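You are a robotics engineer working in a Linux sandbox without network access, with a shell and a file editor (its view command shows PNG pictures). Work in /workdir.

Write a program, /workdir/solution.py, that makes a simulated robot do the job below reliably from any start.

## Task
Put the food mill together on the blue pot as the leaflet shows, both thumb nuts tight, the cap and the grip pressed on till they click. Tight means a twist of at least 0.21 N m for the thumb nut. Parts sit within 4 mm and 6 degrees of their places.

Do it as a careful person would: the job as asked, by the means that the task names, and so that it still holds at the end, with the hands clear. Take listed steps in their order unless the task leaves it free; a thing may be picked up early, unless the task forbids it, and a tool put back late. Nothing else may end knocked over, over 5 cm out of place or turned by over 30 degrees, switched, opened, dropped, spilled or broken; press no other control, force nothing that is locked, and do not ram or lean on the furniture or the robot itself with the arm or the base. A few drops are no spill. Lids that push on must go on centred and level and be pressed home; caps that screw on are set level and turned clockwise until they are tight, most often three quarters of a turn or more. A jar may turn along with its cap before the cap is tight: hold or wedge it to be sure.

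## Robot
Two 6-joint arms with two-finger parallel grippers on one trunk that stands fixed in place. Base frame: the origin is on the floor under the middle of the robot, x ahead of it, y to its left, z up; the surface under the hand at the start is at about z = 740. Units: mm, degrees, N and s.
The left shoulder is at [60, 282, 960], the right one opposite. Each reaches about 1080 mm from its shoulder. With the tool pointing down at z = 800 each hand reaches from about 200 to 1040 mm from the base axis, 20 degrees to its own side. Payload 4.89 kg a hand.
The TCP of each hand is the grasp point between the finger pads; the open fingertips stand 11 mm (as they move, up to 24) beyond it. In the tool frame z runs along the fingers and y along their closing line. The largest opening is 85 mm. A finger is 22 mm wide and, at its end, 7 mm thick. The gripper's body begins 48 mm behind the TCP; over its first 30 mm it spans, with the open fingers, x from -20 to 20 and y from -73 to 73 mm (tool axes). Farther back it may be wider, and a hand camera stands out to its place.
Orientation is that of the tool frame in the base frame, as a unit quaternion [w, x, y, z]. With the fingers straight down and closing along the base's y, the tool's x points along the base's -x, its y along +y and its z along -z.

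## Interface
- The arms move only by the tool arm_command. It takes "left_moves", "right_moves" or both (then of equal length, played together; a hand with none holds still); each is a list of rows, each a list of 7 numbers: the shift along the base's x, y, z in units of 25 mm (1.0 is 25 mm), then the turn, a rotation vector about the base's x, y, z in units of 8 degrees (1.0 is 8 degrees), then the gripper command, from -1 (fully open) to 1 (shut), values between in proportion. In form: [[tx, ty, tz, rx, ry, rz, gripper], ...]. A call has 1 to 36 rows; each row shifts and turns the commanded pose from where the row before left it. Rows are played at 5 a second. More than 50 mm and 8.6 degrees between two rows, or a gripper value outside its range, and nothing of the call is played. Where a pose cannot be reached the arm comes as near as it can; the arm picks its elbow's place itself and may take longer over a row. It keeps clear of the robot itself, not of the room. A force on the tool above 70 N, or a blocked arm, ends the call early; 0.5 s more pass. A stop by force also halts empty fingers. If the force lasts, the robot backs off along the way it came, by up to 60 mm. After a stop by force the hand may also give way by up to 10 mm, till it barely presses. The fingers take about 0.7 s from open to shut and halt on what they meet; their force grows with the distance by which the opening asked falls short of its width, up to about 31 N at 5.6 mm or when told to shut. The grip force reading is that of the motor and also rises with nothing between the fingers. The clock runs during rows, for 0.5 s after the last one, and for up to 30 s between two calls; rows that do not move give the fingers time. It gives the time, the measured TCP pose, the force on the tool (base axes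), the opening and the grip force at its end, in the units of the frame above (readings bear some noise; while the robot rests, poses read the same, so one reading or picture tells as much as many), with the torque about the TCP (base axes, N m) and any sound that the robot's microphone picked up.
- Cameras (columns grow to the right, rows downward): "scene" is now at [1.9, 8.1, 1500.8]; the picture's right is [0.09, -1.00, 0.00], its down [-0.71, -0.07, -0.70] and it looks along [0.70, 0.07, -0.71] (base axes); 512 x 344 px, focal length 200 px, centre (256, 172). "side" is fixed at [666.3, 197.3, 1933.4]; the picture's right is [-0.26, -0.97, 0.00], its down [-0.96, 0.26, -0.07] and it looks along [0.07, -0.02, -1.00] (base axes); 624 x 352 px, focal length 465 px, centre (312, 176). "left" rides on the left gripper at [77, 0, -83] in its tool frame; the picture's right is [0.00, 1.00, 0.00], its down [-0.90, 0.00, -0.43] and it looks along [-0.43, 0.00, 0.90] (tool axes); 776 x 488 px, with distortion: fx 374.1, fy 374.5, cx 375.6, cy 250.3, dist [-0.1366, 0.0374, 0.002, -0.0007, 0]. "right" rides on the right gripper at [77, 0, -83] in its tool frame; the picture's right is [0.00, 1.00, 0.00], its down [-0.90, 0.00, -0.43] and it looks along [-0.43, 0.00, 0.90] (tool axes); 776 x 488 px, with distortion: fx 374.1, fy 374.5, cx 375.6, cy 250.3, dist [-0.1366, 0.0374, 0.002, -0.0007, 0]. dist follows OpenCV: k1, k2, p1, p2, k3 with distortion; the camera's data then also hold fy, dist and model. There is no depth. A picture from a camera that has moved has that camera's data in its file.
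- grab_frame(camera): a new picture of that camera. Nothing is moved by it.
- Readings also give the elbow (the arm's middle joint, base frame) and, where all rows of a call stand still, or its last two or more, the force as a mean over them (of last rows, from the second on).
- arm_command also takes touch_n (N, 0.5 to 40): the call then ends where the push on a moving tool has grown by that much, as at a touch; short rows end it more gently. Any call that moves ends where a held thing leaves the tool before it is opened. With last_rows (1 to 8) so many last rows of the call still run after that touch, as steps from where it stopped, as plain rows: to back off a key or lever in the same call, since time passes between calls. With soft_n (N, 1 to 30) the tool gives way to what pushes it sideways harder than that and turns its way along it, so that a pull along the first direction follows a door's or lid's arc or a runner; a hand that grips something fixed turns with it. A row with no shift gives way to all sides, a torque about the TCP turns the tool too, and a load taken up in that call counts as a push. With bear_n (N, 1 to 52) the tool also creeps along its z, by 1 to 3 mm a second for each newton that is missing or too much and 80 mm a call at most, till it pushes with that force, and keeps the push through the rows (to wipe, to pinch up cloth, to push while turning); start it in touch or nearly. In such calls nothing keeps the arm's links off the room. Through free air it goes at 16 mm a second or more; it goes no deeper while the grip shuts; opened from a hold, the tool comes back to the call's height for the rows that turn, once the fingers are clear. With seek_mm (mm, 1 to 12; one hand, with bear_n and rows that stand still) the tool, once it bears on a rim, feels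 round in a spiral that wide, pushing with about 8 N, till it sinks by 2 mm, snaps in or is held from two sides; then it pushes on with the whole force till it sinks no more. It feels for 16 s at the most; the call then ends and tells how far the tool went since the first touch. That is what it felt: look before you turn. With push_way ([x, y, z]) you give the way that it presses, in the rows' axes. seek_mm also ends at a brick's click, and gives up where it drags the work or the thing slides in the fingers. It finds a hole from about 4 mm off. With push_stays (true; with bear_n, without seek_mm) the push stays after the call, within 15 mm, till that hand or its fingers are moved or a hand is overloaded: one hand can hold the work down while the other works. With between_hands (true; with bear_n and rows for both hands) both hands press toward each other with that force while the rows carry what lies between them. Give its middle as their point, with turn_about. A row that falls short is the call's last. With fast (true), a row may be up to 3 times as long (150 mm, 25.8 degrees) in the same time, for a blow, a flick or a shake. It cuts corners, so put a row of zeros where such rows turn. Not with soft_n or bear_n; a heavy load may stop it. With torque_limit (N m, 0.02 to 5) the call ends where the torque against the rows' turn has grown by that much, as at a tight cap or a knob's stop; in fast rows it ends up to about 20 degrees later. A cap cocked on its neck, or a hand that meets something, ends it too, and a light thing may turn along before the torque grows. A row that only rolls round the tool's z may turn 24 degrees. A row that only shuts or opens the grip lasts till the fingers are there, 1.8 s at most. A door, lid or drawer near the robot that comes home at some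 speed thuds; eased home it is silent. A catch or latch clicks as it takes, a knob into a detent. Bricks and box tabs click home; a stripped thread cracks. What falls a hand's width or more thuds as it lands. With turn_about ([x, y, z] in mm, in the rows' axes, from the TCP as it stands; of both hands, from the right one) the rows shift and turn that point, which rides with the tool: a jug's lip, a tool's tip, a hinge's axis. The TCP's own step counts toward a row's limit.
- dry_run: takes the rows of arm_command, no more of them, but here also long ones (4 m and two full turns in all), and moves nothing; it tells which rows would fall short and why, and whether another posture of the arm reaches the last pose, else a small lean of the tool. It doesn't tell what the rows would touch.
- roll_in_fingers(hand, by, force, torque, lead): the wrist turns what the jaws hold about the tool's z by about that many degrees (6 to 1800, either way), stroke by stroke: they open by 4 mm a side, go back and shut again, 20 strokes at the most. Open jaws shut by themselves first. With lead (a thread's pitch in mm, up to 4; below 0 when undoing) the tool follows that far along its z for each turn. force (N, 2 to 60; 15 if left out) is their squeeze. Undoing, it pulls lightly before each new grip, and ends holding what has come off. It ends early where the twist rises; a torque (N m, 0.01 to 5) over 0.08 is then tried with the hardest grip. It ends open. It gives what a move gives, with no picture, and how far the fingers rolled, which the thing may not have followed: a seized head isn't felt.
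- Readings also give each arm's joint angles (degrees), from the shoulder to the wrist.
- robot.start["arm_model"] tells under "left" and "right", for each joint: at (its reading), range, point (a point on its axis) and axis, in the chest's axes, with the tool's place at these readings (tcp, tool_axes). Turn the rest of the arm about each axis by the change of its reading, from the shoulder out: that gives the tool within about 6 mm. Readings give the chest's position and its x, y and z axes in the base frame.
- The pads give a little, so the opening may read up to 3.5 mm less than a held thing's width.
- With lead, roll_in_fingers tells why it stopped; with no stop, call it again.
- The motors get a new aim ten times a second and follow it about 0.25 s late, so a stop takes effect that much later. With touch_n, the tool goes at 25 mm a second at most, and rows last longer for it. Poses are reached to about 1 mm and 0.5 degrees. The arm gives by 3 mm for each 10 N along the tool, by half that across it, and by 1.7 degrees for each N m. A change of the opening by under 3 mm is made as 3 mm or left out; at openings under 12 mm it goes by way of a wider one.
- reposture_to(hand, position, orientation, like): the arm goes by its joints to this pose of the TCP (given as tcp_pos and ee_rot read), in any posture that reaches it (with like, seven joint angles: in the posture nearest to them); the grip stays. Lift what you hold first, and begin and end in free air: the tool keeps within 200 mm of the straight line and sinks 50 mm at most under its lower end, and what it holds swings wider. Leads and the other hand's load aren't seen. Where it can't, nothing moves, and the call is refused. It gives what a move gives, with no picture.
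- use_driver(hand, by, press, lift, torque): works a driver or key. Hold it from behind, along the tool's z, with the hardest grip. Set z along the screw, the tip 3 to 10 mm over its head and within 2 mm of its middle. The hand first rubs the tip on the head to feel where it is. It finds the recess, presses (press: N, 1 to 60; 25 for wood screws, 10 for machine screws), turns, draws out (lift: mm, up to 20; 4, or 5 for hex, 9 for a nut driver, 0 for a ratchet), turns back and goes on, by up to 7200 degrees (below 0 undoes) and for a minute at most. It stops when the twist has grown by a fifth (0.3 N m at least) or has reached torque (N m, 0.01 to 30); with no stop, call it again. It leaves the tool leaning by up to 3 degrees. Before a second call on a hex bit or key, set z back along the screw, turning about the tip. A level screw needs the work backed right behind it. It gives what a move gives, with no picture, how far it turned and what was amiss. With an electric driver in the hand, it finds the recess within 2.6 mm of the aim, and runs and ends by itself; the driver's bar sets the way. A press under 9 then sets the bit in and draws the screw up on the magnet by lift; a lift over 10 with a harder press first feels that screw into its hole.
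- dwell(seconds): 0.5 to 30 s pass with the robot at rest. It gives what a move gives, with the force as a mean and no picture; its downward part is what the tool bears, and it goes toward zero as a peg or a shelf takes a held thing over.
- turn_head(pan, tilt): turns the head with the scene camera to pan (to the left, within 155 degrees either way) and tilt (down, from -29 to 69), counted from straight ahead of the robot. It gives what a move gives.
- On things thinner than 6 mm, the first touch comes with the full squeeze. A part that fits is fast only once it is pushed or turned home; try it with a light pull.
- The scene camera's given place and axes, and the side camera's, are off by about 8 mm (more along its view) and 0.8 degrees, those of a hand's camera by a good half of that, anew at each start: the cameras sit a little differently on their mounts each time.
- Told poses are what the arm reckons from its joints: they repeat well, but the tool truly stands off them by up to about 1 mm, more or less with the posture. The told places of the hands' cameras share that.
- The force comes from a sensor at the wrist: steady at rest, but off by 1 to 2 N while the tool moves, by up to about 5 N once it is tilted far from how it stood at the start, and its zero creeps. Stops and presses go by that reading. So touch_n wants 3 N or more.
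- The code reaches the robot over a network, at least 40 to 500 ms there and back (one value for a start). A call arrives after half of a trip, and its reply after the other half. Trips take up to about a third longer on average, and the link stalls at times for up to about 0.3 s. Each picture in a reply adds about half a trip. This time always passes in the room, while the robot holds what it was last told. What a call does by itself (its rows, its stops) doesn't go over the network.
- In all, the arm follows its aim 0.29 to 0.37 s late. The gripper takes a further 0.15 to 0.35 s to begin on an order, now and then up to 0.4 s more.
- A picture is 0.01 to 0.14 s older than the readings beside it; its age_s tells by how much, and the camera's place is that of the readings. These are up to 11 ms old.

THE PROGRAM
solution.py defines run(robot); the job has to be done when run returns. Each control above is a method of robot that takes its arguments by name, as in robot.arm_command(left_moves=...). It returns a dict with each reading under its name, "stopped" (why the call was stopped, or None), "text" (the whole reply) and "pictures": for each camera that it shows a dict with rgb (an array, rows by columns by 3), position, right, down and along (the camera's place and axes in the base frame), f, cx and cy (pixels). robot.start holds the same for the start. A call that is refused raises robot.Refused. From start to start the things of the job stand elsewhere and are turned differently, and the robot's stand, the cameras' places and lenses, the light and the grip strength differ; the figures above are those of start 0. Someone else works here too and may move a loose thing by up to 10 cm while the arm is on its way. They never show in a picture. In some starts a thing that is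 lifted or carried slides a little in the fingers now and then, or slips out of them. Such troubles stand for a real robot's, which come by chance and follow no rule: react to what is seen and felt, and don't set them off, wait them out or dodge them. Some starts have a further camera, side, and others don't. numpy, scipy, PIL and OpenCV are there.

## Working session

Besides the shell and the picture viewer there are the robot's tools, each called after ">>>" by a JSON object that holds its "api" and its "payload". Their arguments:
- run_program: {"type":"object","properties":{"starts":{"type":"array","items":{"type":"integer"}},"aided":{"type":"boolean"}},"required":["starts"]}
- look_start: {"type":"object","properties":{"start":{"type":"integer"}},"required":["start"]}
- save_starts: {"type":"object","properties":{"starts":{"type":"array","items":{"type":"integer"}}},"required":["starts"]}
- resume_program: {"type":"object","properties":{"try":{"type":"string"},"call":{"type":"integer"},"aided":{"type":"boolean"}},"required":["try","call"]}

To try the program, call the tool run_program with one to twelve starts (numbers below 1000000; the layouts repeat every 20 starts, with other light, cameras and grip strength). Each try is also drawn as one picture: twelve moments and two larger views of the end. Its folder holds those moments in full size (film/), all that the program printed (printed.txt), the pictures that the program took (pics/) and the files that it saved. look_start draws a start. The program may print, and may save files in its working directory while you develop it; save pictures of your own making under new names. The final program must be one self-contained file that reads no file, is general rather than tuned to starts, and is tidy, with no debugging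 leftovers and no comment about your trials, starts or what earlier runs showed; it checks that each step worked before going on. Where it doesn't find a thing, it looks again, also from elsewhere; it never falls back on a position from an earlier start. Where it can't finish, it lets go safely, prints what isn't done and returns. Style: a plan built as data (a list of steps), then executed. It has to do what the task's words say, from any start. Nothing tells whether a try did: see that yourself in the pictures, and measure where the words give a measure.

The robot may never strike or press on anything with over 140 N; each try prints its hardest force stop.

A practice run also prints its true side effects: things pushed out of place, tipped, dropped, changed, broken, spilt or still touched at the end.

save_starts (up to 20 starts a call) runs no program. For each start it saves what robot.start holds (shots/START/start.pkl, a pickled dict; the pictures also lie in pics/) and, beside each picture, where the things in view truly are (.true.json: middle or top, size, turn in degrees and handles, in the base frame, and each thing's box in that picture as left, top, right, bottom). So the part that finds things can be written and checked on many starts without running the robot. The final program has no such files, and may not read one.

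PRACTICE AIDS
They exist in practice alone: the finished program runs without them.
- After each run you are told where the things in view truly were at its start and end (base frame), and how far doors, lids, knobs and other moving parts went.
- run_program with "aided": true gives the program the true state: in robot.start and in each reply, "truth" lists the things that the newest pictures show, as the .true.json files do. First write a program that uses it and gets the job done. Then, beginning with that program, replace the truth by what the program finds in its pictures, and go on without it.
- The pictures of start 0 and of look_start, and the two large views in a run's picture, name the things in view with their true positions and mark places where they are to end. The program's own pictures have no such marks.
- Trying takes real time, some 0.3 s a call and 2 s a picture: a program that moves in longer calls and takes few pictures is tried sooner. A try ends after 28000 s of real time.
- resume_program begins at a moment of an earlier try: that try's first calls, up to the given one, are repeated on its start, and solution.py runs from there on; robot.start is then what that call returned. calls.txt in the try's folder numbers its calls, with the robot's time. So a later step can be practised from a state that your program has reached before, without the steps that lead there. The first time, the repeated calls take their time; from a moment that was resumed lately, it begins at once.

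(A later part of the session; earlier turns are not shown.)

```bash
cd /workdir; cat src/10_geometry.py src/20_shapes.py
```

```text
import copy
import functools
import itertools
import math
from typing import NamedTuple

import cv2
import numpy as np
from scipy import ndimage
from scipy.optimize import least_squares
from scipy.spatial import ConvexHull, cKDTree
from scipy.spatial.transform import Rotation


# ----------------------------------------------------------------------------------------------
# Poses: 4 x 4 matrices, in mm; angles are in degrees
# ----------------------------------------------------------------------------------------------

def shift(x=0.0, y=0.0, z=0.0):
    pose = np.eye(4)
    pose[:3, 3] = x, y, z
    return pose


def turn(x=0.0, y=0.0, z=0.0):
    """The turn by a rotation vector."""
    pose = np.eye(4)
    pose[:3, :3] = cv2.Rodrigues(np.radians([x, y, z], dtype=float))[0]
    return pose


def inv(pose):
    return np.linalg.inv(pose)


def apply(pose, points):
    return np.asarray(points, float) @ pose[:3, :3].T + pose[:3, 3]


def unit(vectors):
    return vectors / (np.linalg.norm(vectors, axis=-1, keepdims=True) + 1e-12)


def wrap(angle):
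    return (angle + 180.0) % 360.0 - 180.0


def heading(pose, axis=0):
    return math.degrees(math.atan2(pose[1, axis], pose[0, axis]))


def lean(pose):
    """The angle between a pose's z and the vertical."""
    return math.degrees(math.acos(np.clip(pose[2, 2], -1, 1)))


def offset(start, end):
    """The shift and the rotation vector that lead from one pose to another."""
    spin = Rotation.from_matrix(end[:3, :3] @ start[:3, :3].T).as_rotvec(degrees=True)
    return np.r_[end[:3, 3] - start[:3, 3], spin]


def nudged(pose, step):
    """The pose after a shift and a turn about its own origin; undoes offset()."""
    moved = turn(*step[3:]) @ pose
    moved[:3, 3] = pose[:3, 3] + step[:3]
    return moved


def raised(pose, height):
    return shift(z=height) @ pose


def apart(a, b):
    """The level distance between two poses."""
    return math.hypot(*(a[:2, 3] - b[:2, 3]))


# ----------------------------------------------------------------------------------------------
# Solids. Each tells its edges as seen from an eye, which rays it blocks, how far points are from
# it, and gives points spread over its surface.
# ----------------------------------------------------------------------------------------------

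CREASE, OUTLINE = 0.4, 1.0      # how much an edge inside a silhouette counts, and one on it
SKIN = 0.4                      # a ray is not blocked by the surface that it starts from


def spaced(a, b, step):
    """From a to b, both included, in steps no longer than `step`."""
    return np.linspace(a, b, 1 + max(1, math.ceil(np.linalg.norm(np.subtract(b, a)) / step)))


def line(a, b, step):
    a, b = np.asarray(a, float), np.asarray(b, float)
    count = max(1, round(np.linalg.norm(b - a) / step))
    share = (np.arange(count)[:, None] + 0.5) / count
    return a + share * (b - a), np.tile(unit(b - a), (count, 1))


def stack(curves):
    points, tangents, weights = zip(*curves)
    weights = [np.broadcast_to(w, len(p)) for w, p in zip(weights, points)]
    return np.vstack(points), np.vstack(tangents), np.concatenate(weights)


class Box:
    def __init__(self, xs, ys, zs, at=np.eye(4), drawn=True):
        self.low, self.high = np.array([sorted(xs), sorted(ys), sorted(zs)], float).T
        self.at, self.drawn = at, drawn

    def edges(self, eye, step):
        facing = np.array([eye < self.low, eye > self.high])
        bounds = np.array([self.low, self.high])
        curves = []
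        for axis in range(3):
            u, v = (axis + 1) % 3, (axis + 2) % 3
            for i, j in ((0, 0), (0, 1), (1, 0), (1, 1)):
                ends = bounds.copy()
                ends[:, u], ends[:, v] = bounds[i, u], bounds[j, v]
                lit = int(facing[i, u]) + int(facing[j, v])
                curves.append((*line(*ends, step), (0.0, OUTLINE, CREASE)[lit]))
        return stack(curves)

    def blocks(self, starts, ways):
        ways = np.where(np.abs(ways) < 1e-9, 1e-9, ways)
        a, b = (self.low - starts) / ways, (self.high - starts) / ways
        enter, leave = np.minimum(a, b).max(1), np.maximum(a, b).min(1)
        return (leave > SKIN) & (leave > enter + 0.05)

    def gap(self, points):
        beyond = np.maximum(self.low - points, points - self.high)
        return np.linalg.norm(np.maximum(beyond, 0), axis=-1)

    def surface(self, step):
        axes = [spaced(low, high, step) for low, high in zip(self.low, self.high)]
        points = np.stack(np.meshgrid(*axes), -1).reshape(-1, 3)
        return points[((points == self.low) | (points == self.high)).any(1)]


class Lathe:
    """A turned solid. Its section is a loop of (radius, height) that runs up the outer side."""

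    def __init__(self, section, at=np.eye(4), drawn=True):
        self.at, self.drawn = at, drawn
        self.a = np.array(section, float)
        self.b = np.roll(self.a, -1, 0)
        self.normals = unit((self.b - self.a)[:, ::-1] * [1, -1])

    def edges(self, eye, step):
        away, bearing = math.hypot(eye[0], eye[1]) + 1e-9, math.atan2(eye[1], eye[0])
        curves = []
        for k, ((r, z), (r2, z2)) in enumerate(zip(self.a, self.b)):
            before, after = self.normals[k - 1], self.normals[k]
            if r > 0:
                count = max(8, round(2 * math.pi * r / step))
                angle = np.arange(count) * 2 * math.pi / count
                cos, sin = np.cos(angle), np.sin(angle)
                sight = np.c_[eye[0] * cos + eye[1] * sin - r, np.full(count, eye[2] - z)]
                lit = (sight @ before > 0).astype(int) + (sight @ after > 0)
                weight = np.array([0.0, OUTLINE, CREASE * (before @ after < 0.8)])[lit]
                curves.append((np.c_[r * cos, r * sin, np.full(count, z)],
                               np.c_[-sin, cos, np.zeros(count)], weight))
            if abs(after[0]) > 1e-3 and max(r, r2) > 0:
                cos = (r - after[1] * (eye[2] - z) / after[0]) / away
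                for side in (-1, 1):
                    angle = bearing + side * math.acos(np.clip(cos, -1, 1))
                    out = np.array([math.cos(angle), math.sin(angle)])
                    seen = abs(cos) < 1 and after[0] > 0
                    curves.append((*line([*out * r, z], [*out * r2, z2], step), OUTLINE * seen))
        return stack(curves)

    def blocks(self, starts, ways):
        hit = np.zeros(len(starts), bool)
        rise = np.where(np.abs(ways[:, 2]) < 1e-9, 1e-9, ways[:, 2])
        for (r, z), (r2, z2) in zip(self.a, self.b):
            if z == z2:
                t = (z - starts[:, 2]) / rise
                radius = np.linalg.norm(starts[:, :2] + t[:, None] * ways[:, :2], axis=1)
                hit |= (t > SKIN) & (radius > min(r, r2)) & (radius < max(r, r2))
            elif max(r, r2) > 0:
                slope = (r2 - r) / (z2 - z)
                here = r + slope * (starts[:, 2] - z)
                a = (ways[:, :2] ** 2).sum(1) - (slope * rise) ** 2 + 1e-12
                b = (starts[:, :2] * ways[:, :2]).sum(1) - here * slope * rise
                root = b * b - a * ((starts[:, :2] ** 2).sum(1) - here ** 2)
                for side in (-1, 1):
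                    t = (side * np.sqrt(np.abs(root)) - b) / a
                    share = (starts[:, 2] + t * rise - z) / (z2 - z)
                    hit |= (root > 1e-6) & (t > SKIN) & (share > 0) & (share < 1)
        return hit

    def gap(self, points):
        flat = np.stack([np.hypot(points[..., 0], points[..., 1]), points[..., 2]], -1)[..., None, :]
        along = self.b - self.a
        share = np.clip(((flat - self.a) * along).sum(-1) / (along ** 2).sum(-1), 0, 1)
        return np.linalg.norm(flat - self.a - share[..., None] * along, axis=-1).min(-1)

    def surface(self, step):
        rings = []
        for r, z in np.vstack([spaced(a, b, step)[:-1] for a, b in zip(self.a, self.b)]):
            angle = np.linspace(0, 2 * math.pi, 2 + round(2 * math.pi * r / step))[:-1]
            rings.append(np.c_[r * np.cos(angle), r * np.sin(angle), np.full(len(angle), z)])
        return np.vstack(rings)


class Blade(Lathe):
    """A spiral plate that climbs from `low` to `high` over `sweep` degrees, starting at x."""

    def __init__(self, inner, outer, low, high, sweep):
        super().__init__([(inner, 0), (outer, 0), (outer, high), (inner, high)])
        self.inner, self.outer, self.low, self.high = inner, outer, low, high
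        self.sweep = math.radians(sweep)

    def point(self, radius, angle):
        height = self.low + (self.high - self.low) * angle / self.sweep
        return np.stack([radius * np.cos(angle), radius * np.sin(angle), height], -1)

    def edges(self, eye, step):
        angle = np.linspace(0, self.sweep, round(self.outer * self.sweep / step))
        rim = self.point(self.outer, angle)
        curves = [(rim, unit(self.point(self.outer, angle + 1e-3) - rim), OUTLINE)]
        for end in (0.0, self.sweep):
            ends = self.point(self.inner, end), self.point(self.outer, end)
            curves.append((*line(*ends, step), OUTLINE))
        return stack(curves)

    def blocks(self, starts, ways):
        hit = np.zeros(len(starts), bool)
        rise = np.where(np.abs(ways[:, 2]) < 1e-9, 1e-9, ways[:, 2])
        for height in np.linspace(self.low, self.high, 12):
            t = (height - starts[:, 2]) / rise
            x, y = (starts[:, :2] + t[:, None] * ways[:, :2]).T
            angle, radius = np.arctan2(y, x) % (2 * math.pi), np.hypot(x, y)
            level = np.abs(self.point(1.0, angle)[:, 2] - height) < 1.3
            hit |= (t > 5) & level & (radius < self.outer) & (angle < self.sweep)
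        return hit

    def surface(self, step):
        return np.vstack([self.point(r, spaced(0.0, self.sweep, step / r))
                          for r in spaced(self.inner, self.outer, step)])


class Lines:
    """Straight edges that are always in sight, with no body behind them."""
    at, drawn = np.eye(4), True

    def __init__(self, ends):
        self.ends = ends

    def edges(self, eye, step):
        return stack([(*line(a, b, step), OUTLINE) for a, b in self.ends])

    def blocks(self, starts, ways):
        return np.zeros(len(starts), bool)

    def surface(self, step):
        return np.vstack([spaced(a, b, step) for a, b in self.ends])


def rod(radius, low, high, **more):
    return Lathe([(0, low), (radius, low), (radius, high), (0, high)], **more)


def tube(inner, outer, height, **more):
    return Lathe([(inner, 0), (outer, 0), (outer, height), (inner, height)], **more)


def surface(solids, step):
    return np.vstack([apply(solid.at, solid.surface(step)) for solid in solids])


def blocked(solids, pose, points, eye):
    """Which of the points do these solids, standing at `pose`, hide from the eye?"""
    hidden = np.zeros(len(points), bool)
    for solid in solids:
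        back = inv(pose @ solid.at)
        starts = apply(back, points)
        hidden |= solid.blocks(starts, unit(apply(back, eye) - starts))
    return hidden


def gap(solids, pose, points):
    return np.min([solid.gap(apply(inv(pose @ solid.at), points)) for solid in solids], 0)


# ----------------------------------------------------------------------------------------------
# The shapes of the hand and of the things. A part's origin is under its axis, at its foot.
# ----------------------------------------------------------------------------------------------

TABLE = 740.0
OPEN = 85.2
SIDES = (-1, 1)
TOLD_MOUNT = shift(76.9, 0, -83.8) @ turn(y=-25.53) @ turn(z=90)     # the camera, in the tool's frame


def tip_reach(width):
    """How far the fingertips stand beyond the TCP at an opening."""
    return math.sqrt(57.15 ** 2 - (width / 2 - 5.2) ** 2) - 32.6


def pad_outline(shank):
    """The sharp edges of the open fingers in their camera; of the outer ones, `shank` mm."""
    ends = []
    for side in SIDES:
        inner, outer = side * 43.06, side * 49.73
        ends += [((-11.07, inner, -25), (-11.07, inner, 7.5)), ((-7, inner, 11.5), (7, inner, 11.5)),
                 ((10.3, inner + side, 9.6), (10.3, outer - side, 9.6)),
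                 ((11.07, outer, 7.5), (11.07, outer, 7.5 - shank))]
    return [Lines(ends)]


def hand_solids(width):
    """What of the hand its own camera sees, a little oversize."""
    tip, half = tip_reach(width), width / 2
    solids = [Box((-30, 30), (-75, 75), (-80, -47))]
    for side in SIDES:
        for wide, near, far, back, front in ((11.7, -0.3, 8, tip - 38, tip + 1.2),
                                             (9, 7, 17, tip - 40, tip - 8),
                                             (19, -0.3, 42, -50, tip - 37)):
            solids.append(Box((-wide, wide), (side * (half + near), side * (half + far)), (back, front)))
    return solids


@functools.cache
def hand_balls(width):
    """The whole hand as balls: rows of centre and radius."""
    tip, half = tip_reach(width), width / 2
    chains = [((0, 0, -105), (0, 0, -240), 44), ((77, 0, -88), (35, 0, -150), 25),
              ((-50, 0, -135), (-50, 0, -200), 32)]
    for side in SIDES:
        pad, knuckle = side * (half + 3.7), side * (54 + 0.16 * half)
        chains += [((x, pad, tip - 4), (x, pad, tip - 36), 4.2) for x in (-7, 0, 7)]
        chains += [((x, side * (half + 8), tip - 47), (x, side * 13, -78), 10) for x in (-10, 10)]
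        chains += [((x, side * 24, -96), (x, side * 24, -116), 18) for x in (-22, 22)]
        chains += [((0, side * (half + 8), tip - 20), (0, side * (half + 11), tip - 42), 8),
                   ((0, side * (half + 22), tip - 51), (0, knuckle, -64 - 0.56 * half), 12)]
    return np.array([(*centre, radius) for a, b, radius in chains for centre in spaced(a, b, 1.2 * radius)])


def along_x(y, z):
    return shift(0, y, z) @ turn(y=90)


def along_y(x, z):
    return shift(x, 0, z) @ turn(x=-90)


SHAPES = {
    "leaflet": [Box((-210, 210), (0, 323), (-0.5, 0), at=shift(z=1.5) @ turn(x=55))],
    "pot": [
        Lathe([(0, 0), (85, 0), (88.5, 6), (89.5, 85), (86.5, 85), (86.5, 10), (85.5, 6.5), (83, 4),
               (79.5, 3), (0, 3)]),
        *[rod(4.5, -23, 23, at=along_y(122 * side, 73.2)) for side in SIDES],
        *[rod(4.5, *sorted((86 * side, 110 * side)), at=along_x(34.6 * y, 73.2))
          for side in SIDES for y in SIDES],
        *[rod(5, -8, 8, drawn=False, at=shift(118 * x, 30 * y, 73.2) @ turn(z=45 * x * y) @ turn(x=90))
          for x in SIDES for y in SIDES]],
    "bowl": [
        Lathe([(53, 0), (63, 0), (84, 36.7), (96.2, 36.7), (96.2, 39.8), (84.2, 39.8), (99.1, 80.5),
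               (95.7, 80.5), (81, 40), (60.7, 7), (60.7, 3.5), (53, 3.5)]),
        *[Box((99 * side, 123 * side), (-13.7, 13.7), (76, 80)) for side in SIDES],
        *[rod(3, 80, 101, at=shift(110 * side)) for side in SIDES],
        Box((-8, 8), (-114, -95), (64, 72), drawn=False),
        Lathe([(0, -188), (8.6, -188), (11.6, -183), (11.6, -124), (8.5, -114), (0, -114)], at=along_y(0, 68.5))],
    "disc": [Lathe([(0, 0), (59.7, 0), (59.7, 2.8), (6, 2.8), (6, 20), (4, 23), (0, 23)])],
    "sweeper": [
        Lathe([(0, 0), (17, 0), (17, 30), (14, 34.2), (4.95, 34.2), (4.95, 89), (0, 89)]),
        Box((-3.35, 3.35), (-3.35, 3.35), (89, 106)), rod(2.5, 106, 117), Blade(17, 56, 3, 25.2, 332)],
    "spring": [tube(7.4, 9.5, 28)],
    "collar": [tube(5.85, 14, 11.3)],
    "bar": [
        Box((-124, 124), (-12, 12), (0, 10)), tube(5.8, 12, 16),
        *[rod(3.87, 9.99, 10, at=shift(110 * side)) for side in SIDES]],
    "nut": [Lathe([(4, 0), (9, 0), (9, 6), (15.1, 6), (15.1, 15.7), (13.6, 17), (4, 17)])],
    "crank": [
        Box((-12, 12), (-12, 12), (0, 16)), Box((12, 81.5), (-8.4, 8.4), (0.4, 9.5)),
        rod(4, 9.5, 36, at=shift(70)), Box((-3.86, 3.86), (-3.86, 3.86), (15.99, 16))],
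    "grip": [Lathe([(4, 0), (12, 0), (12, 28), (15.6, 32.5), (15.6, 39.3), (13.1, 43.2), (0, 46),
                    (0, 26), (4, 26)])],
    "cap": [Lathe([(3.5, 0), (10.9, 0), (10.9, 14.7), (8, 17.1), (0, 19), (0, 13), (3.5, 13)])],
}
```

```bash
cd /workdir; kill 6834; kill -- -$(cat /tmp/bash_jobs.1000/e3fa84f5a1e3/pid) 2>/dev/null; cat src/30_fit.py src/40_find.py
```

```text
# ----------------------------------------------------------------------------------------------
# Fitting shapes to the edges in pictures
# ----------------------------------------------------------------------------------------------

def picture_pose(picture):
    pose = shift(*picture["position"])
    axes = np.array([picture["right"], picture["down"], picture["along"]], float).T
    pose[:3, :3] = Rotation.from_matrix(axes).as_matrix()
    return pose


def edge_field(image):
    """The relative contrast at each pixel as a complex number, whose angle is twice the direction
    across the edge, so that a step from dark to light and one from light to dark are alike."""
    slope = cv2.Sobel(image, -1, 1, 0) + 1j * cv2.Sobel(image, -1, 0, 1)
    return (slope ** 2).sum(-1) / (8 * (cv2.blur(image.mean(-1), (5, 5)) + 30)) ** 2


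class View:
    """A picture from a hand's camera, with the pose of the tool and its opening at the time."""

    def __init__(self, picture, hand, width):
        self.hand, self.width = hand, width
        self.tool = picture_pose(picture) @ inv(TOLD_MOUNT)
        self.image = cv2.GaussianBlur(picture["rgb"].astype(np.float32), (0, 0), 0.7)
        self.focal = np.array([picture["f"], picture.get("fy", picture["f"])])
        self.centre = np.array([picture["cx"], picture["cy"]])
        self.lens = picture.get("dist", np.zeros(5))
        self.open = np.ones(self.image.shape[:2], np.uint8)
        for solid in hand_solids(width):
            hull = cv2.convexHull(self.pixels(apply(self.tool, solid.surface(10))).astype(np.int32))
            cv2.fillConvexPoly(self.open, hull, 0)
        self.open = cv2.erode(self.open, np.ones((7, 7), np.uint8), borderValue=0)

    @property
    def pose(self):
        return self.tool @ self.hand.mount

    @property
    def eye(self):
        return self.pose[:3, 3]

    def pixels(self, points):
        local = apply(inv(self.pose), points)
        depth = np.maximum(local[..., 2], 1.0)
        x, y = np.clip(local[..., 0] / depth, -2, 2), np.clip(local[..., 1] / depth, -2, 2)
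        k1, k2, p1, p2, k3 = self.lens
        r2 = x * x + y * y
        scale = 1 + r2 * (k1 + r2 * (k2 + r2 * k3))
        bent = np.stack([x * scale + 2 * p1 * x * y + p2 * (r2 + 2 * x * x),
                         y * scale + 2 * p2 * x * y + p1 * (r2 + 2 * y * y)], -1)
        return bent * self.focal + self.centre

    def framed(self, pixels):
        return np.all((pixels > 3) & (pixels < np.array(self.image.shape[1::-1]) - 4), -1)

    def unhidden(self, pixels):
        """Which pixels lie in the picture and beside the hand?"""
        return self.sample(self.open, pixels, cv2.INTER_NEAREST) > 0

    def without(self, things):
        """The same view with the edges of known things covered up."""
        view = copy.copy(self)
        view.open = self.open.copy()
        for thing in things:
            trace = Trace(thing.solids, thing.pose, self, thing.screens(things, thing.pose))
            for column, row in np.rint(trace.project(thing.pose)[0]).astype(int):
                cv2.circle(view.open, (column, row), 2, 0, -1)
        return view

    def colours(self, pixels):
        return self.sample(self.image, pixels, cv2.INTER_CUBIC)

    def ridges(self):
        """The picture's edges, thinned and evened out, as complex numbers (see `edge_field`)."""
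        edges = edge_field(self.image)
        edges /= cv2.dilate(np.abs(edges), np.ones((5, 5))) + 0.04 ** 2
        return np.pad(ndimage.gaussian_filter(edges[1:-1, 1:-1], 0.8), 1)

    def shades(self, points):
        red, green, blue = np.moveaxis(np.log(self.colours(self.pixels(points)).clip(0) + 8), -1, 0)
        return np.stack([red - green, blue - green, green], -1)

    def tints(self, points):
        """The shades at points against the wood's, which is the warmest colour around."""
        way = self.pose[:3, 2]
        around = np.mgrid[-200:201:10, -200:201:10, 0:1].reshape(3, -1).T
        around = around + self.eye + way * (TABLE - self.eye[2]) / way[2]
        shades = self.shades(around[self.unhidden(self.pixels(around))])
        warmth = shades[:, 0] - shades[:, 1]
        return self.shades(points) - np.median(shades[warmth >= np.percentile(warmth, 60)], 0)

    @staticmethod
    def sample(image, pixels, method):
        grid = np.asarray(pixels if pixels.ndim == 3 else pixels[None], np.float32)
        values = cv2.remap(image, grid, None, method, borderMode=cv2.BORDER_REPLICATE)
        return values if pixels.ndim == 3 else values[0]


def edges_seen(solids, pose, eye, step):
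    """The points, tangents and weights of a shape's edges that show from an eye, in its frame."""
    curves = []
    for solid in solids:
        if solid.drawn:
            points, tangents, weights = solid.edges(apply(inv(pose @ solid.at), eye), step)
            curves.append((apply(solid.at, points), tangents @ solid.at[:3, :3].T, weights))
    points, tangents, weights = stack(curves)
    keep = weights > 0
    keep[keep] = ~blocked(solids, pose, apply(pose, points[keep]), eye)
    return points[keep], tangents[keep], weights[keep]


class Trace:
    """The visible edge points of a shape in one view. `screens` are what else may hide them."""

    def __init__(self, solids, pose, view, screens=()):
        middle = apply(pose, surface(solids[:1], 50).mean(0))
        step = 3.0 * np.linalg.norm(view.eye - middle) / view.focal[0]
        points, tangents, weights = edges_seen(solids, pose, view.eye, step)
        keep = view.framed(view.pixels(apply(pose, points)))
        for others, place in screens:
            keep[keep] = ~blocked(others, place, apply(pose, points[keep]), view.eye)
        self.view = view
        self.points, self.tangents, self.weights = points[keep], tangents[keep], weights[keep]

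    def project(self, pose):
        """The edge points' pixels and the directions across the edges there."""
        points = apply(pose, self.points)
        pixels = self.view.pixels(points)
        along = unit(self.view.pixels(points + 0.1 * self.tangents @ pose[:3, :3].T) - pixels)
        return pixels, along[:, ::-1] * [1, -1]

    def score(self, poses):
        """For each of many poses near the first one: the weight of the points that lie along edges."""
        some = np.s_[::1 + len(self.points) // 250]
        across = self.project(poses[0])[1][some] @ [1, -1j]
        points = self.points[some] @ poses[:, :3, :3].transpose(0, 2, 1) + poses[:, None, :3, 3]
        column, row = np.moveaxis(np.rint(self.view.pixels(points)).astype(int), -1, 0)
        height, width = self.view.ridges.shape
        edges = self.view.ridges[row.clip(0, height - 1), column.clip(0, width - 1)]
        return (edges @ (self.weights[some] * across ** 2)).real * some.step

    def match(self, pose, reach):
        """For each point: how far across the picture's edge lies, in pixels, and how clear it is."""
        pixels, across = self.project(pose)
        if not len(pixels):
            return np.zeros(0), np.zeros(0), across
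        taps = np.arange(-reach - 1.5, reach + 1.6, 0.5)
        strip = self.view.colours(pixels[:, None] + taps[None, :, None] * across[:, None])
        level = strip.mean((1, 2))[:, None] + 30.0
        slope = np.linalg.norm(strip[:, 2:] - strip[:, :-2], axis=2) / level
        left, middle, right = slope[:, :-2], slope[:, 1:-1], slope[:, 2:]
        peak = (middle >= left) & (middle > right)
        merit = peak * np.sqrt(middle) * np.exp(-0.5 * (taps[2:-2] / reach) ** 2)
        best = np.arange(len(pixels)), merit.argmax(1)
        bend = np.minimum(left[best] - 2 * middle[best] + right[best], -1e-6)
        miss = taps[2:-2][best[1]] + 0.25 * (left[best] - right[best]) / bend
        clear = np.clip((middle[best] - 0.02) / 0.10, 0, 1) * peak[best]
        return np.where(peak[best], miss, 0.0), clear, across

    def equations(self, pose, reach):
        """Weighted rows of the fit: the pull of a shift of each point, and what it misses."""
        miss, clear, across = self.match(pose, reach)
        points = apply(pose, self.points)
        pixels = self.view.pixels(points)
        pull = np.stack([((self.view.pixels(points + 0.1 * axis) - pixels) * across).sum(1) / 0.1
                         for axis in np.eye(3)], 1)
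        weight = np.sqrt(self.weights * clear) / (1 + (miss / (0.3 * reach)) ** 2)
        return points, pull * weight[:, None], miss * weight

    def support(self, pose, within=1.2):
        """The weight of the points that lie on an edge of the picture, and that of all."""
        miss, clear, _ = self.match(pose, 2.0)
        return np.array([(self.weights * clear * (np.abs(miss) < within)).sum(), self.weights.sum()])


def traces_of(solids, pose, views, screens):
    return [Trace(solids, pose, view, [(hand_solids(view.width), view.tool), *screens])
            for view in views]


def levers(points, pull, pivot, axes=np.eye(3)):
    """How the misses answer a shift along `axes` and a turn about them at `pivot`."""
    return np.c_[pull @ axes, np.radians(np.cross(points - pivot, pull)) @ axes]


def search(traces, pose, slack, about):
    """Tries many steps from a pose, in units of the slack, and closes in on the best."""
    dice, total = np.random.default_rng(0), sum(trace.weights.sum() for trace in traces) + 5.0
    best = np.zeros((1, 6))
    for spread in (1.0, 0.3, 0.1, 0.05):
        strides = dice.normal(size=(900, 6)) * np.where(dice.random((900, 6)) < 0.15, 1.0, spread)
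        steps = np.vstack([best, np.repeat(best, 900 // len(best), 0) + strides * (slack > 0)])
        moves = np.tile(np.eye(4), (len(steps), 1, 1))
        moves[:, :3, 3] = (steps * slack)[:, :3]
        moves[:, :3, :3] = Rotation.from_rotvec((steps * slack)[:, 3:], degrees=True).as_matrix()
        poses = about @ moves @ inv(about) @ pose
        order = np.argsort(0.004 * (steps ** 2).sum(1) - sum(trace.score(poses) for trace in traces) / total)
        best = steps[order[:12]]
    return poses[order[0]], best[0]


def fit(solids, pose, views, slack, screens=(), about=None):
    """Pulls a shape onto its edges. `slack` is how far it may be off along and about the axes of
    the frame `about`. Returns the pose and the share of its edges that the pictures bear out."""
    about = shift(*pose[:3, 3]) if about is None else about
    axes, pivot, slack = about[:3, :3], about[:3, 3], np.asarray(slack, float)
    pose, moved = search(traces_of(solids, pose, views, screens), pose, slack, about)
    traces = traces_of(solids, pose, views, screens)
    for reach in (3, 3, 2, 2, 1.5, 1.5):
        rows = [trace.equations(pose, reach) for trace in traces]
        lever = np.vstack([levers(points, pull, pivot, axes) for points, pull, _ in rows]) * slack
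        miss = np.concatenate([row[2] for row in rows])
        step = np.linalg.solve(lever.T @ lever + np.eye(6), lever.T @ miss - moved)
        moved = moved + step
        pose = about @ shift(*(step * slack)[:3]) @ turn(*(step * slack)[3:]) @ inv(about) @ pose
    good, total = sum(trace.support(pose) for trace in traces)
    return pose, good / (total + 5.0)


def seat_camera(hand, views):
    """A first calibration, from the outline of the open fingers: they are dark in every view."""
    brightest = np.max([view.image[..., 0] for view in views], 0)
    dark = brightest < 0.55 * np.median(brightest)
    outside = ndimage.distance_transform_edt(~dark) - ndimage.distance_transform_edt(dark)
    outline = apply(views[0].tool, surface(pad_outline(4), 1.0))

    def misses(step):
        hand.mount = TOLD_MOUNT @ shift(*step)
        return ndimage.map_coordinates(outside, views[0].pixels(outline).T[::-1], order=1, mode="nearest")

    step = np.zeros(3)
    for scale in (8.0, 3.0, 1.5):
        step = least_squares(misses, step, loss="cauchy", f_scale=scale).x
    hand.mount = TOLD_MOUNT @ shift(*step)


def calibrate(hands, views, things, reaches):
    """Finds how the cameras truly sit on the hands, from the fingers and from things that stand
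    on the table. The things' places are refined along with that."""
    slack = np.array([(5, 5, 7, 0.5, 0.5, 0.5)] * len(hands) + [(5, 5, 0, 0, 0, 5)] * len(things))
    for reach in reaches:
        traces = [(None, Trace(pad_outline(30), view.tool, view)) for view in views]
        for thing in things:
            screens = thing.screens(things, thing.pose)
            traces += [(thing, trace) for trace in traces_of(thing.solids, thing.pose, views, screens)]
        for _ in range(3):
            normal, target = np.eye(slack.size), np.zeros(slack.size)
            target[:6 * len(hands)] = np.ravel([offset(hand.mount, TOLD_MOUNT) / slack[0] for hand in hands])
            for thing, trace in traces:
                view = trace.view
                points, pull, miss = trace.equations(thing.pose if thing else view.tool, reach)
                lever = np.zeros((len(points), *slack.shape))
                lever[:, hands.index(view.hand)] = -levers(points, pull, view.eye, view.tool[:3, :3])
                if thing:
                    lever[:, len(hands) + things.index(thing)] = levers(points, pull, thing.pose[:3, 3])
                lever = (lever * slack).reshape(len(points), slack.size)
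                share = 1 / max(1, len(points) / 150) if thing else len(hands) / len(views)
                normal += share * lever.T @ lever
                target += share * lever.T @ miss
            steps = np.linalg.solve(normal, target).reshape(-1, 6) * slack
            for hand, step in zip(hands, steps):
                hand.mount = nudged(hand.mount, step)
            for thing, step in zip(things, steps[len(hands):]):
                thing.pose = nudged(thing.pose, step)


# ----------------------------------------------------------------------------------------------
# Finding things on the table
# ----------------------------------------------------------------------------------------------

RESTS = {       # how a thing can lie, the likeliest way first: how far it leans, and to which of its sides
    "sweeper": [(0, 0), (115.3, 7)], "spring": [(0, 0), (90, 0)], "collar": [(0, 0), (90, 0)],
    "bar": [(0, 0), (90, 90), (177.2, 0)], "nut": [(0, 0), (180, 0), (90, 0), (44.5, 0)],
    "crank": [(0, 0), (90, 87), (90, -87), (165.6, 180)], "cap": [(0, 0), (90, 0), (180, 0)],
    "grip": [(83.7, 0), (0, 0), (180, 0)],
}
SYMMETRY = {"pot": 180, "bar": 180, "bowl": 360, "sweeper": 360, "crank": 360}
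STEEL, RED = (-0.21, 0.35, 0.1), (0.66, 0.26, -0.78)
TINTS = {       # against the table's wood: the logarithms of red / green, blue / green and green
    "crank": RED, "cap": RED, "nut": (-0.21, 0.37, -0.7), "grip": (0.1, -0.12, -0.18),
    "collar": (-0.2, 0.34, 0.38), "spring": (-0.16, 0.32, -0.27), "bowl": (-0.18, 0.33, -0.34),
}
ON_TABLE = (6, 6, 0, 0, 0, 6)       # the slack of a thing that is known to rest on the table
SURE = 0.3                          # the merit from which a thing counts as found
UNMOVED = {"bar": 0.62, "crank": 0.55}      # long parts still match in part when moved along themselves


class Thing:
    """A thing in the room. Its pose is None at first; while it is `lost`, that is where it last was."""

    def __init__(self, name):
        self.name, self.kind = name, name.split()[-1]
        self.solids = SHAPES[self.kind]
        self.cloud = surface(self.solids, 5.0)
        self.size = np.linalg.norm(self.cloud, axis=1).max()
        self.span = np.ptp(self.cloud, axis=0)[:2].min()
        self.middle = (self.cloud.min(0) + self.cloud.max(0)) / 2
        tilts = [turn(y=angle) @ turn(z=-side) for angle, side in RESTS.get(self.kind, [(0, 0)])]
        self.rests = [raised(tilt, TABLE - self.foot(tilt)) for tilt in tilts]
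        self.pose, self.lost = None, True
        self.berth = None       # where it was last taken from the table
        self.searches = 0       # how often it has been lost
        self.false_alarms = 0   # how often it seemed gone, and was found in the same place

    def foot(self, pose):
        """The height of the thing's lowest point at a pose."""
        return apply(pose, self.cloud)[:, 2].min()

    def on_table(self):
        """Does it lie on the table in one of its usual ways?"""
        usual = max(rest[2, :3] @ self.pose[2, :3] for rest in self.rests) > 0.99
        return usual and self.foot(self.pose) < TABLE + 3

    def yaws(self, rest, step):
        """The turns about the vertical that make a difference to the thing as it rests."""
        return np.arange(0, SYMMETRY.get(self.kind, 360 if 10 < lean(rest) < 170 else 1), step)

    def guesses(self):
        """All ways in which the thing might rest where it has been seen."""
        nearest = max(self.rests, key=lambda rest: rest[2, :3] @ self.pose[2, :3])
        middle, bearing = apply(self.pose, self.middle), heading(self.pose @ inv(nearest))
        turned = [turn(z=bearing + yaw) @ rest for rest in self.rests for yaw in self.yaws(rest, 30)]
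        return [shift(*(middle - apply(pose, self.middle))[:2]) @ pose for pose in turned]

    def tumbles(self):
        """Attitudes that the thing may have after a fall: any if it is small, else near the last one."""
        dice = np.random.default_rng(self.searches)
        if self.kind in SYMMETRY:
            spread = np.linspace(0.1, 1, 700)[:, None] * 3000 / self.size
            poses = [turn(*step) @ self.pose for step in dice.normal(size=(700, 3)) * spread]
        else:
            lowest = -1 if max(map(lean, self.rests)) > 170 else 0
            poses = [turn(z=137.5 * k) @ turn(y=math.degrees(math.acos(height)))
                     for k, height in enumerate(np.linspace(1, lowest, 200))]
        return [shift(*-apply(pose, self.middle)) @ pose for pose in poses]

    def others(self, things):
        return [other for other in things if other is not self and other.pose is not None]

    def screens(self, things, pose):
        """What of the other things might hide this one at a pose."""
        return [(other.solids, other.pose) for other in self.others(things)
                if apart(other.pose, pose) < self.size + 2.5 * other.size]

    def outline(self, pose):
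        """Some points of the edges that show from straight above, and their tangents."""
        points, tangents, weights = edges_seen(self.solids, pose, np.array([1.0, 2.0, 5e3]), 3.0)
        pick = np.unique(np.searchsorted(weights.cumsum(), np.arange(0.5, 100) / 100 * weights.sum()))
        return apply(pose, points[pick]), tangents[pick] @ pose[:3, :3].T

    def tint(self, pose, views, screens):
        """The colour that the views show where the thing would be, well inside its outline."""
        tints = []
        for view in views:
            points = apply(pose, self.cloud[::1 + len(self.cloud) // 300])
            for solids, place in [(self.solids, pose), *screens]:
                points = points[~blocked(solids, place, points, view.eye)]
            if len(points) > 10:
                points = 0.75 * points + 0.25 * points.mean(0)
                seen = view.unhidden(view.pixels(points))
                tints += [np.median(view.tints(points[seen]), 0)] if seen.sum() > 10 else []
        return np.median(tints, 0) if tints else np.ones(3)

    def sighting(self, pose, views, things, slack=ON_TABLE, by_colour=0.15):
        """Fits the thing from a guess. Returns how well it matches there, and the pose."""
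        screens = self.screens(things, pose)
        pose, support = fit(self.solids, pose, views, slack, screens)
        tint = np.array(TINTS.get(self.kind, STEEL))
        miss = (self.tint(pose, views, screens) - tint) / ([0.06, 0.06, 0.3] + 0.25 * np.abs(tint))
        return support * math.exp(-0.5 * by_colour * miss @ miss), pose


class Chart:
    """The edges that views show over a patch of the table, laid out on one level after another."""

    def __init__(self, views, low, high, cell):
        self.views, self.cell = views, cell
        axes = [np.arange(a, b, cell) for a, b in zip(low, high)]
        self.grid = np.stack(np.meshgrid(*axes, [TABLE], indexing="ij"), -1)[:, :, 0]
        self.layers = {}

    def layer(self, level):
        if level not in self.layers:
            total, count = 0.0, 0.5
            for view in self.views:
                pixels = view.pixels(self.grid + [0, 0, 2 * self.cell * level])
                edge = edge_field(view.colours(pixels))
                seen = ndimage.binary_erosion(view.unhidden(pixels))
                total, count = total + seen * edge / (np.abs(edge) + 0.06 ** 2), count + seen
            self.layers[level] = ndimage.gaussian_filter(total / count, 0.7).astype(np.complex64)
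        return self.layers[level]

    def score(self, points, tangents):
        """For each cell: how well an outline, shifted there, lies along edges."""
        total = np.zeros(self.grid.shape[:2], np.float32)
        cells = np.round((points - [0, 0, TABLE]) / self.cell / [1, 1, 2]).astype(int)
        for (i, j, level), (x, y, _) in zip(cells, tangents):
            here = np.s_[max(-i, 0):-i if i > 0 else None, max(-j, 0):-j if j > 0 else None]
            there = np.s_[max(i, 0):i if i < 0 else None, max(j, 0):j if j < 0 else None]
            total[here] -= (self.layer(level)[there] * complex(y, -x) ** 2).real
        return total / len(cells)

    def matches(self, thing, rest, things, count):
        """The free places at which the thing's outline from above lies best along edges."""
        points, tangents = thing.outline(rest)
        turns = [turn(z=yaw) for yaw in thing.yaws(rest, math.degrees(2.5 * self.cell / thing.size))]
        best, which = np.full(self.grid.shape[:2], -1.0), 0
        for k, turned in enumerate(turns):
            score = self.score(apply(turned, points), apply(turned, tangents))
            best, which = np.maximum(best, score), np.where(score > best, k, which)
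        peaks = np.argwhere(best == ndimage.maximum_filter(best, 5 + int(thing.size / self.cell)))
        places = (shift(*self.grid[peak][:2]) @ turns[which[peak]] @ rest
                  for peak in sorted(map(tuple, peaks), key=lambda peak: -best[peak]))
        return itertools.islice((pose for pose in places if vacant(thing, pose, things)), count)

    def matches_aloft(self, thing, count):
        """The same for a thing that may lie on others, at any height and in any attitude."""
        rated = []
        for pose in thing.tumbles():
            pose = raised(pose, TABLE - thing.foot(pose))
            points, tangents = thing.outline(pose)
            heights = np.arange(0, 150, 2 * self.cell)
            scores = np.array([self.score(points + [0, 0, height], tangents) for height in heights])
            level, *cell = np.unravel_index(scores.argmax(), scores.shape)
            rated.append((scores.max(), shift(*self.grid[tuple(cell)][:2], heights[level]) @ pose))
        return [pose for _, pose in sorted(rated, key=lambda pair: -pair[0])[:count]]

    def find(self, wanted, things, every_rest=False):
        """Gives each wanted thing the pose that matches best, the surest first."""
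        sightings = [(*thing.sighting(pose, self.views, things, by_colour=1.0), thing)
                     for thing in wanted for rest in thing.rests[:None if every_rest else 1]
                     for pose in self.matches(thing, rest, things, 8)]
        for merit, pose, thing in sorted(sightings, key=lambda sighting: -sighting[0]):
            if merit > SURE and thing.lost and vacant(thing, pose, things):
                thing.pose, thing.lost = pose, False

    def bare(self):
        """The cells in which some view shows wood."""
        return np.any([view.unhidden(view.pixels(self.grid))
                       & (np.abs(view.tints(self.grid)) < [0.09, 0.15, 0.5]).all(-1)
                       for view in self.views], 0)

    def table_sides(self, inset):
        """Lines (a, b, c), set in from the table's edges; a x + b y + c is below 0 inside of them."""
        labels, _ = ndimage.label(ndimage.binary_opening(self.bare, iterations=2))
        top = labels == np.bincount(labels[labels > 0]).argmax()
        return ConvexHull(self.grid[top][:, :2]).equations + [0, 0, inset]

    def find_leaflet(self, leaflet):
        """The leaflet's stand is where no view shows wood, with wood before it and at its sides."""
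        around = np.mgrid[-40:41, -40:41, 0:1].reshape(3, 81, 81).transpose(1, 2, 0) * self.cell
        best = 0.6
        for yaw in range(0, 360, 3):
            x, y, _ = apply(turn(z=-yaw), around).transpose(2, 0, 1)
            under = (np.abs(x) < 210) & (y > 0) & (y < 100)
            beside = (np.abs(x) < 250) & (y > -25) & (y < 100) & ~under
            kernel = beside / beside.sum() - under / under.sum()
            score = cv2.filter2D(self.bare.astype(np.float32), -1, kernel, borderType=cv2.BORDER_CONSTANT)
            if score.max() > best:
                best = score.max()
                leaflet.pose = shift(*self.grid.reshape(-1, 3)[score.argmax()]) @ turn(z=yaw)
                leaflet.lost = False


def vacant(thing, pose, things):
    """Does no other thing stand on the spot where the thing would have its middle?"""
    middle = apply(pose, thing.middle)
    points = np.vstack([(0, 0, 0), *[apply(other.pose, other.cloud) for other in thing.others(things)
                                     if not other.lost]])
    return np.linalg.norm((points - middle)[points[:, 2] < middle[2] + 45, :2], axis=1).min() > 6
```

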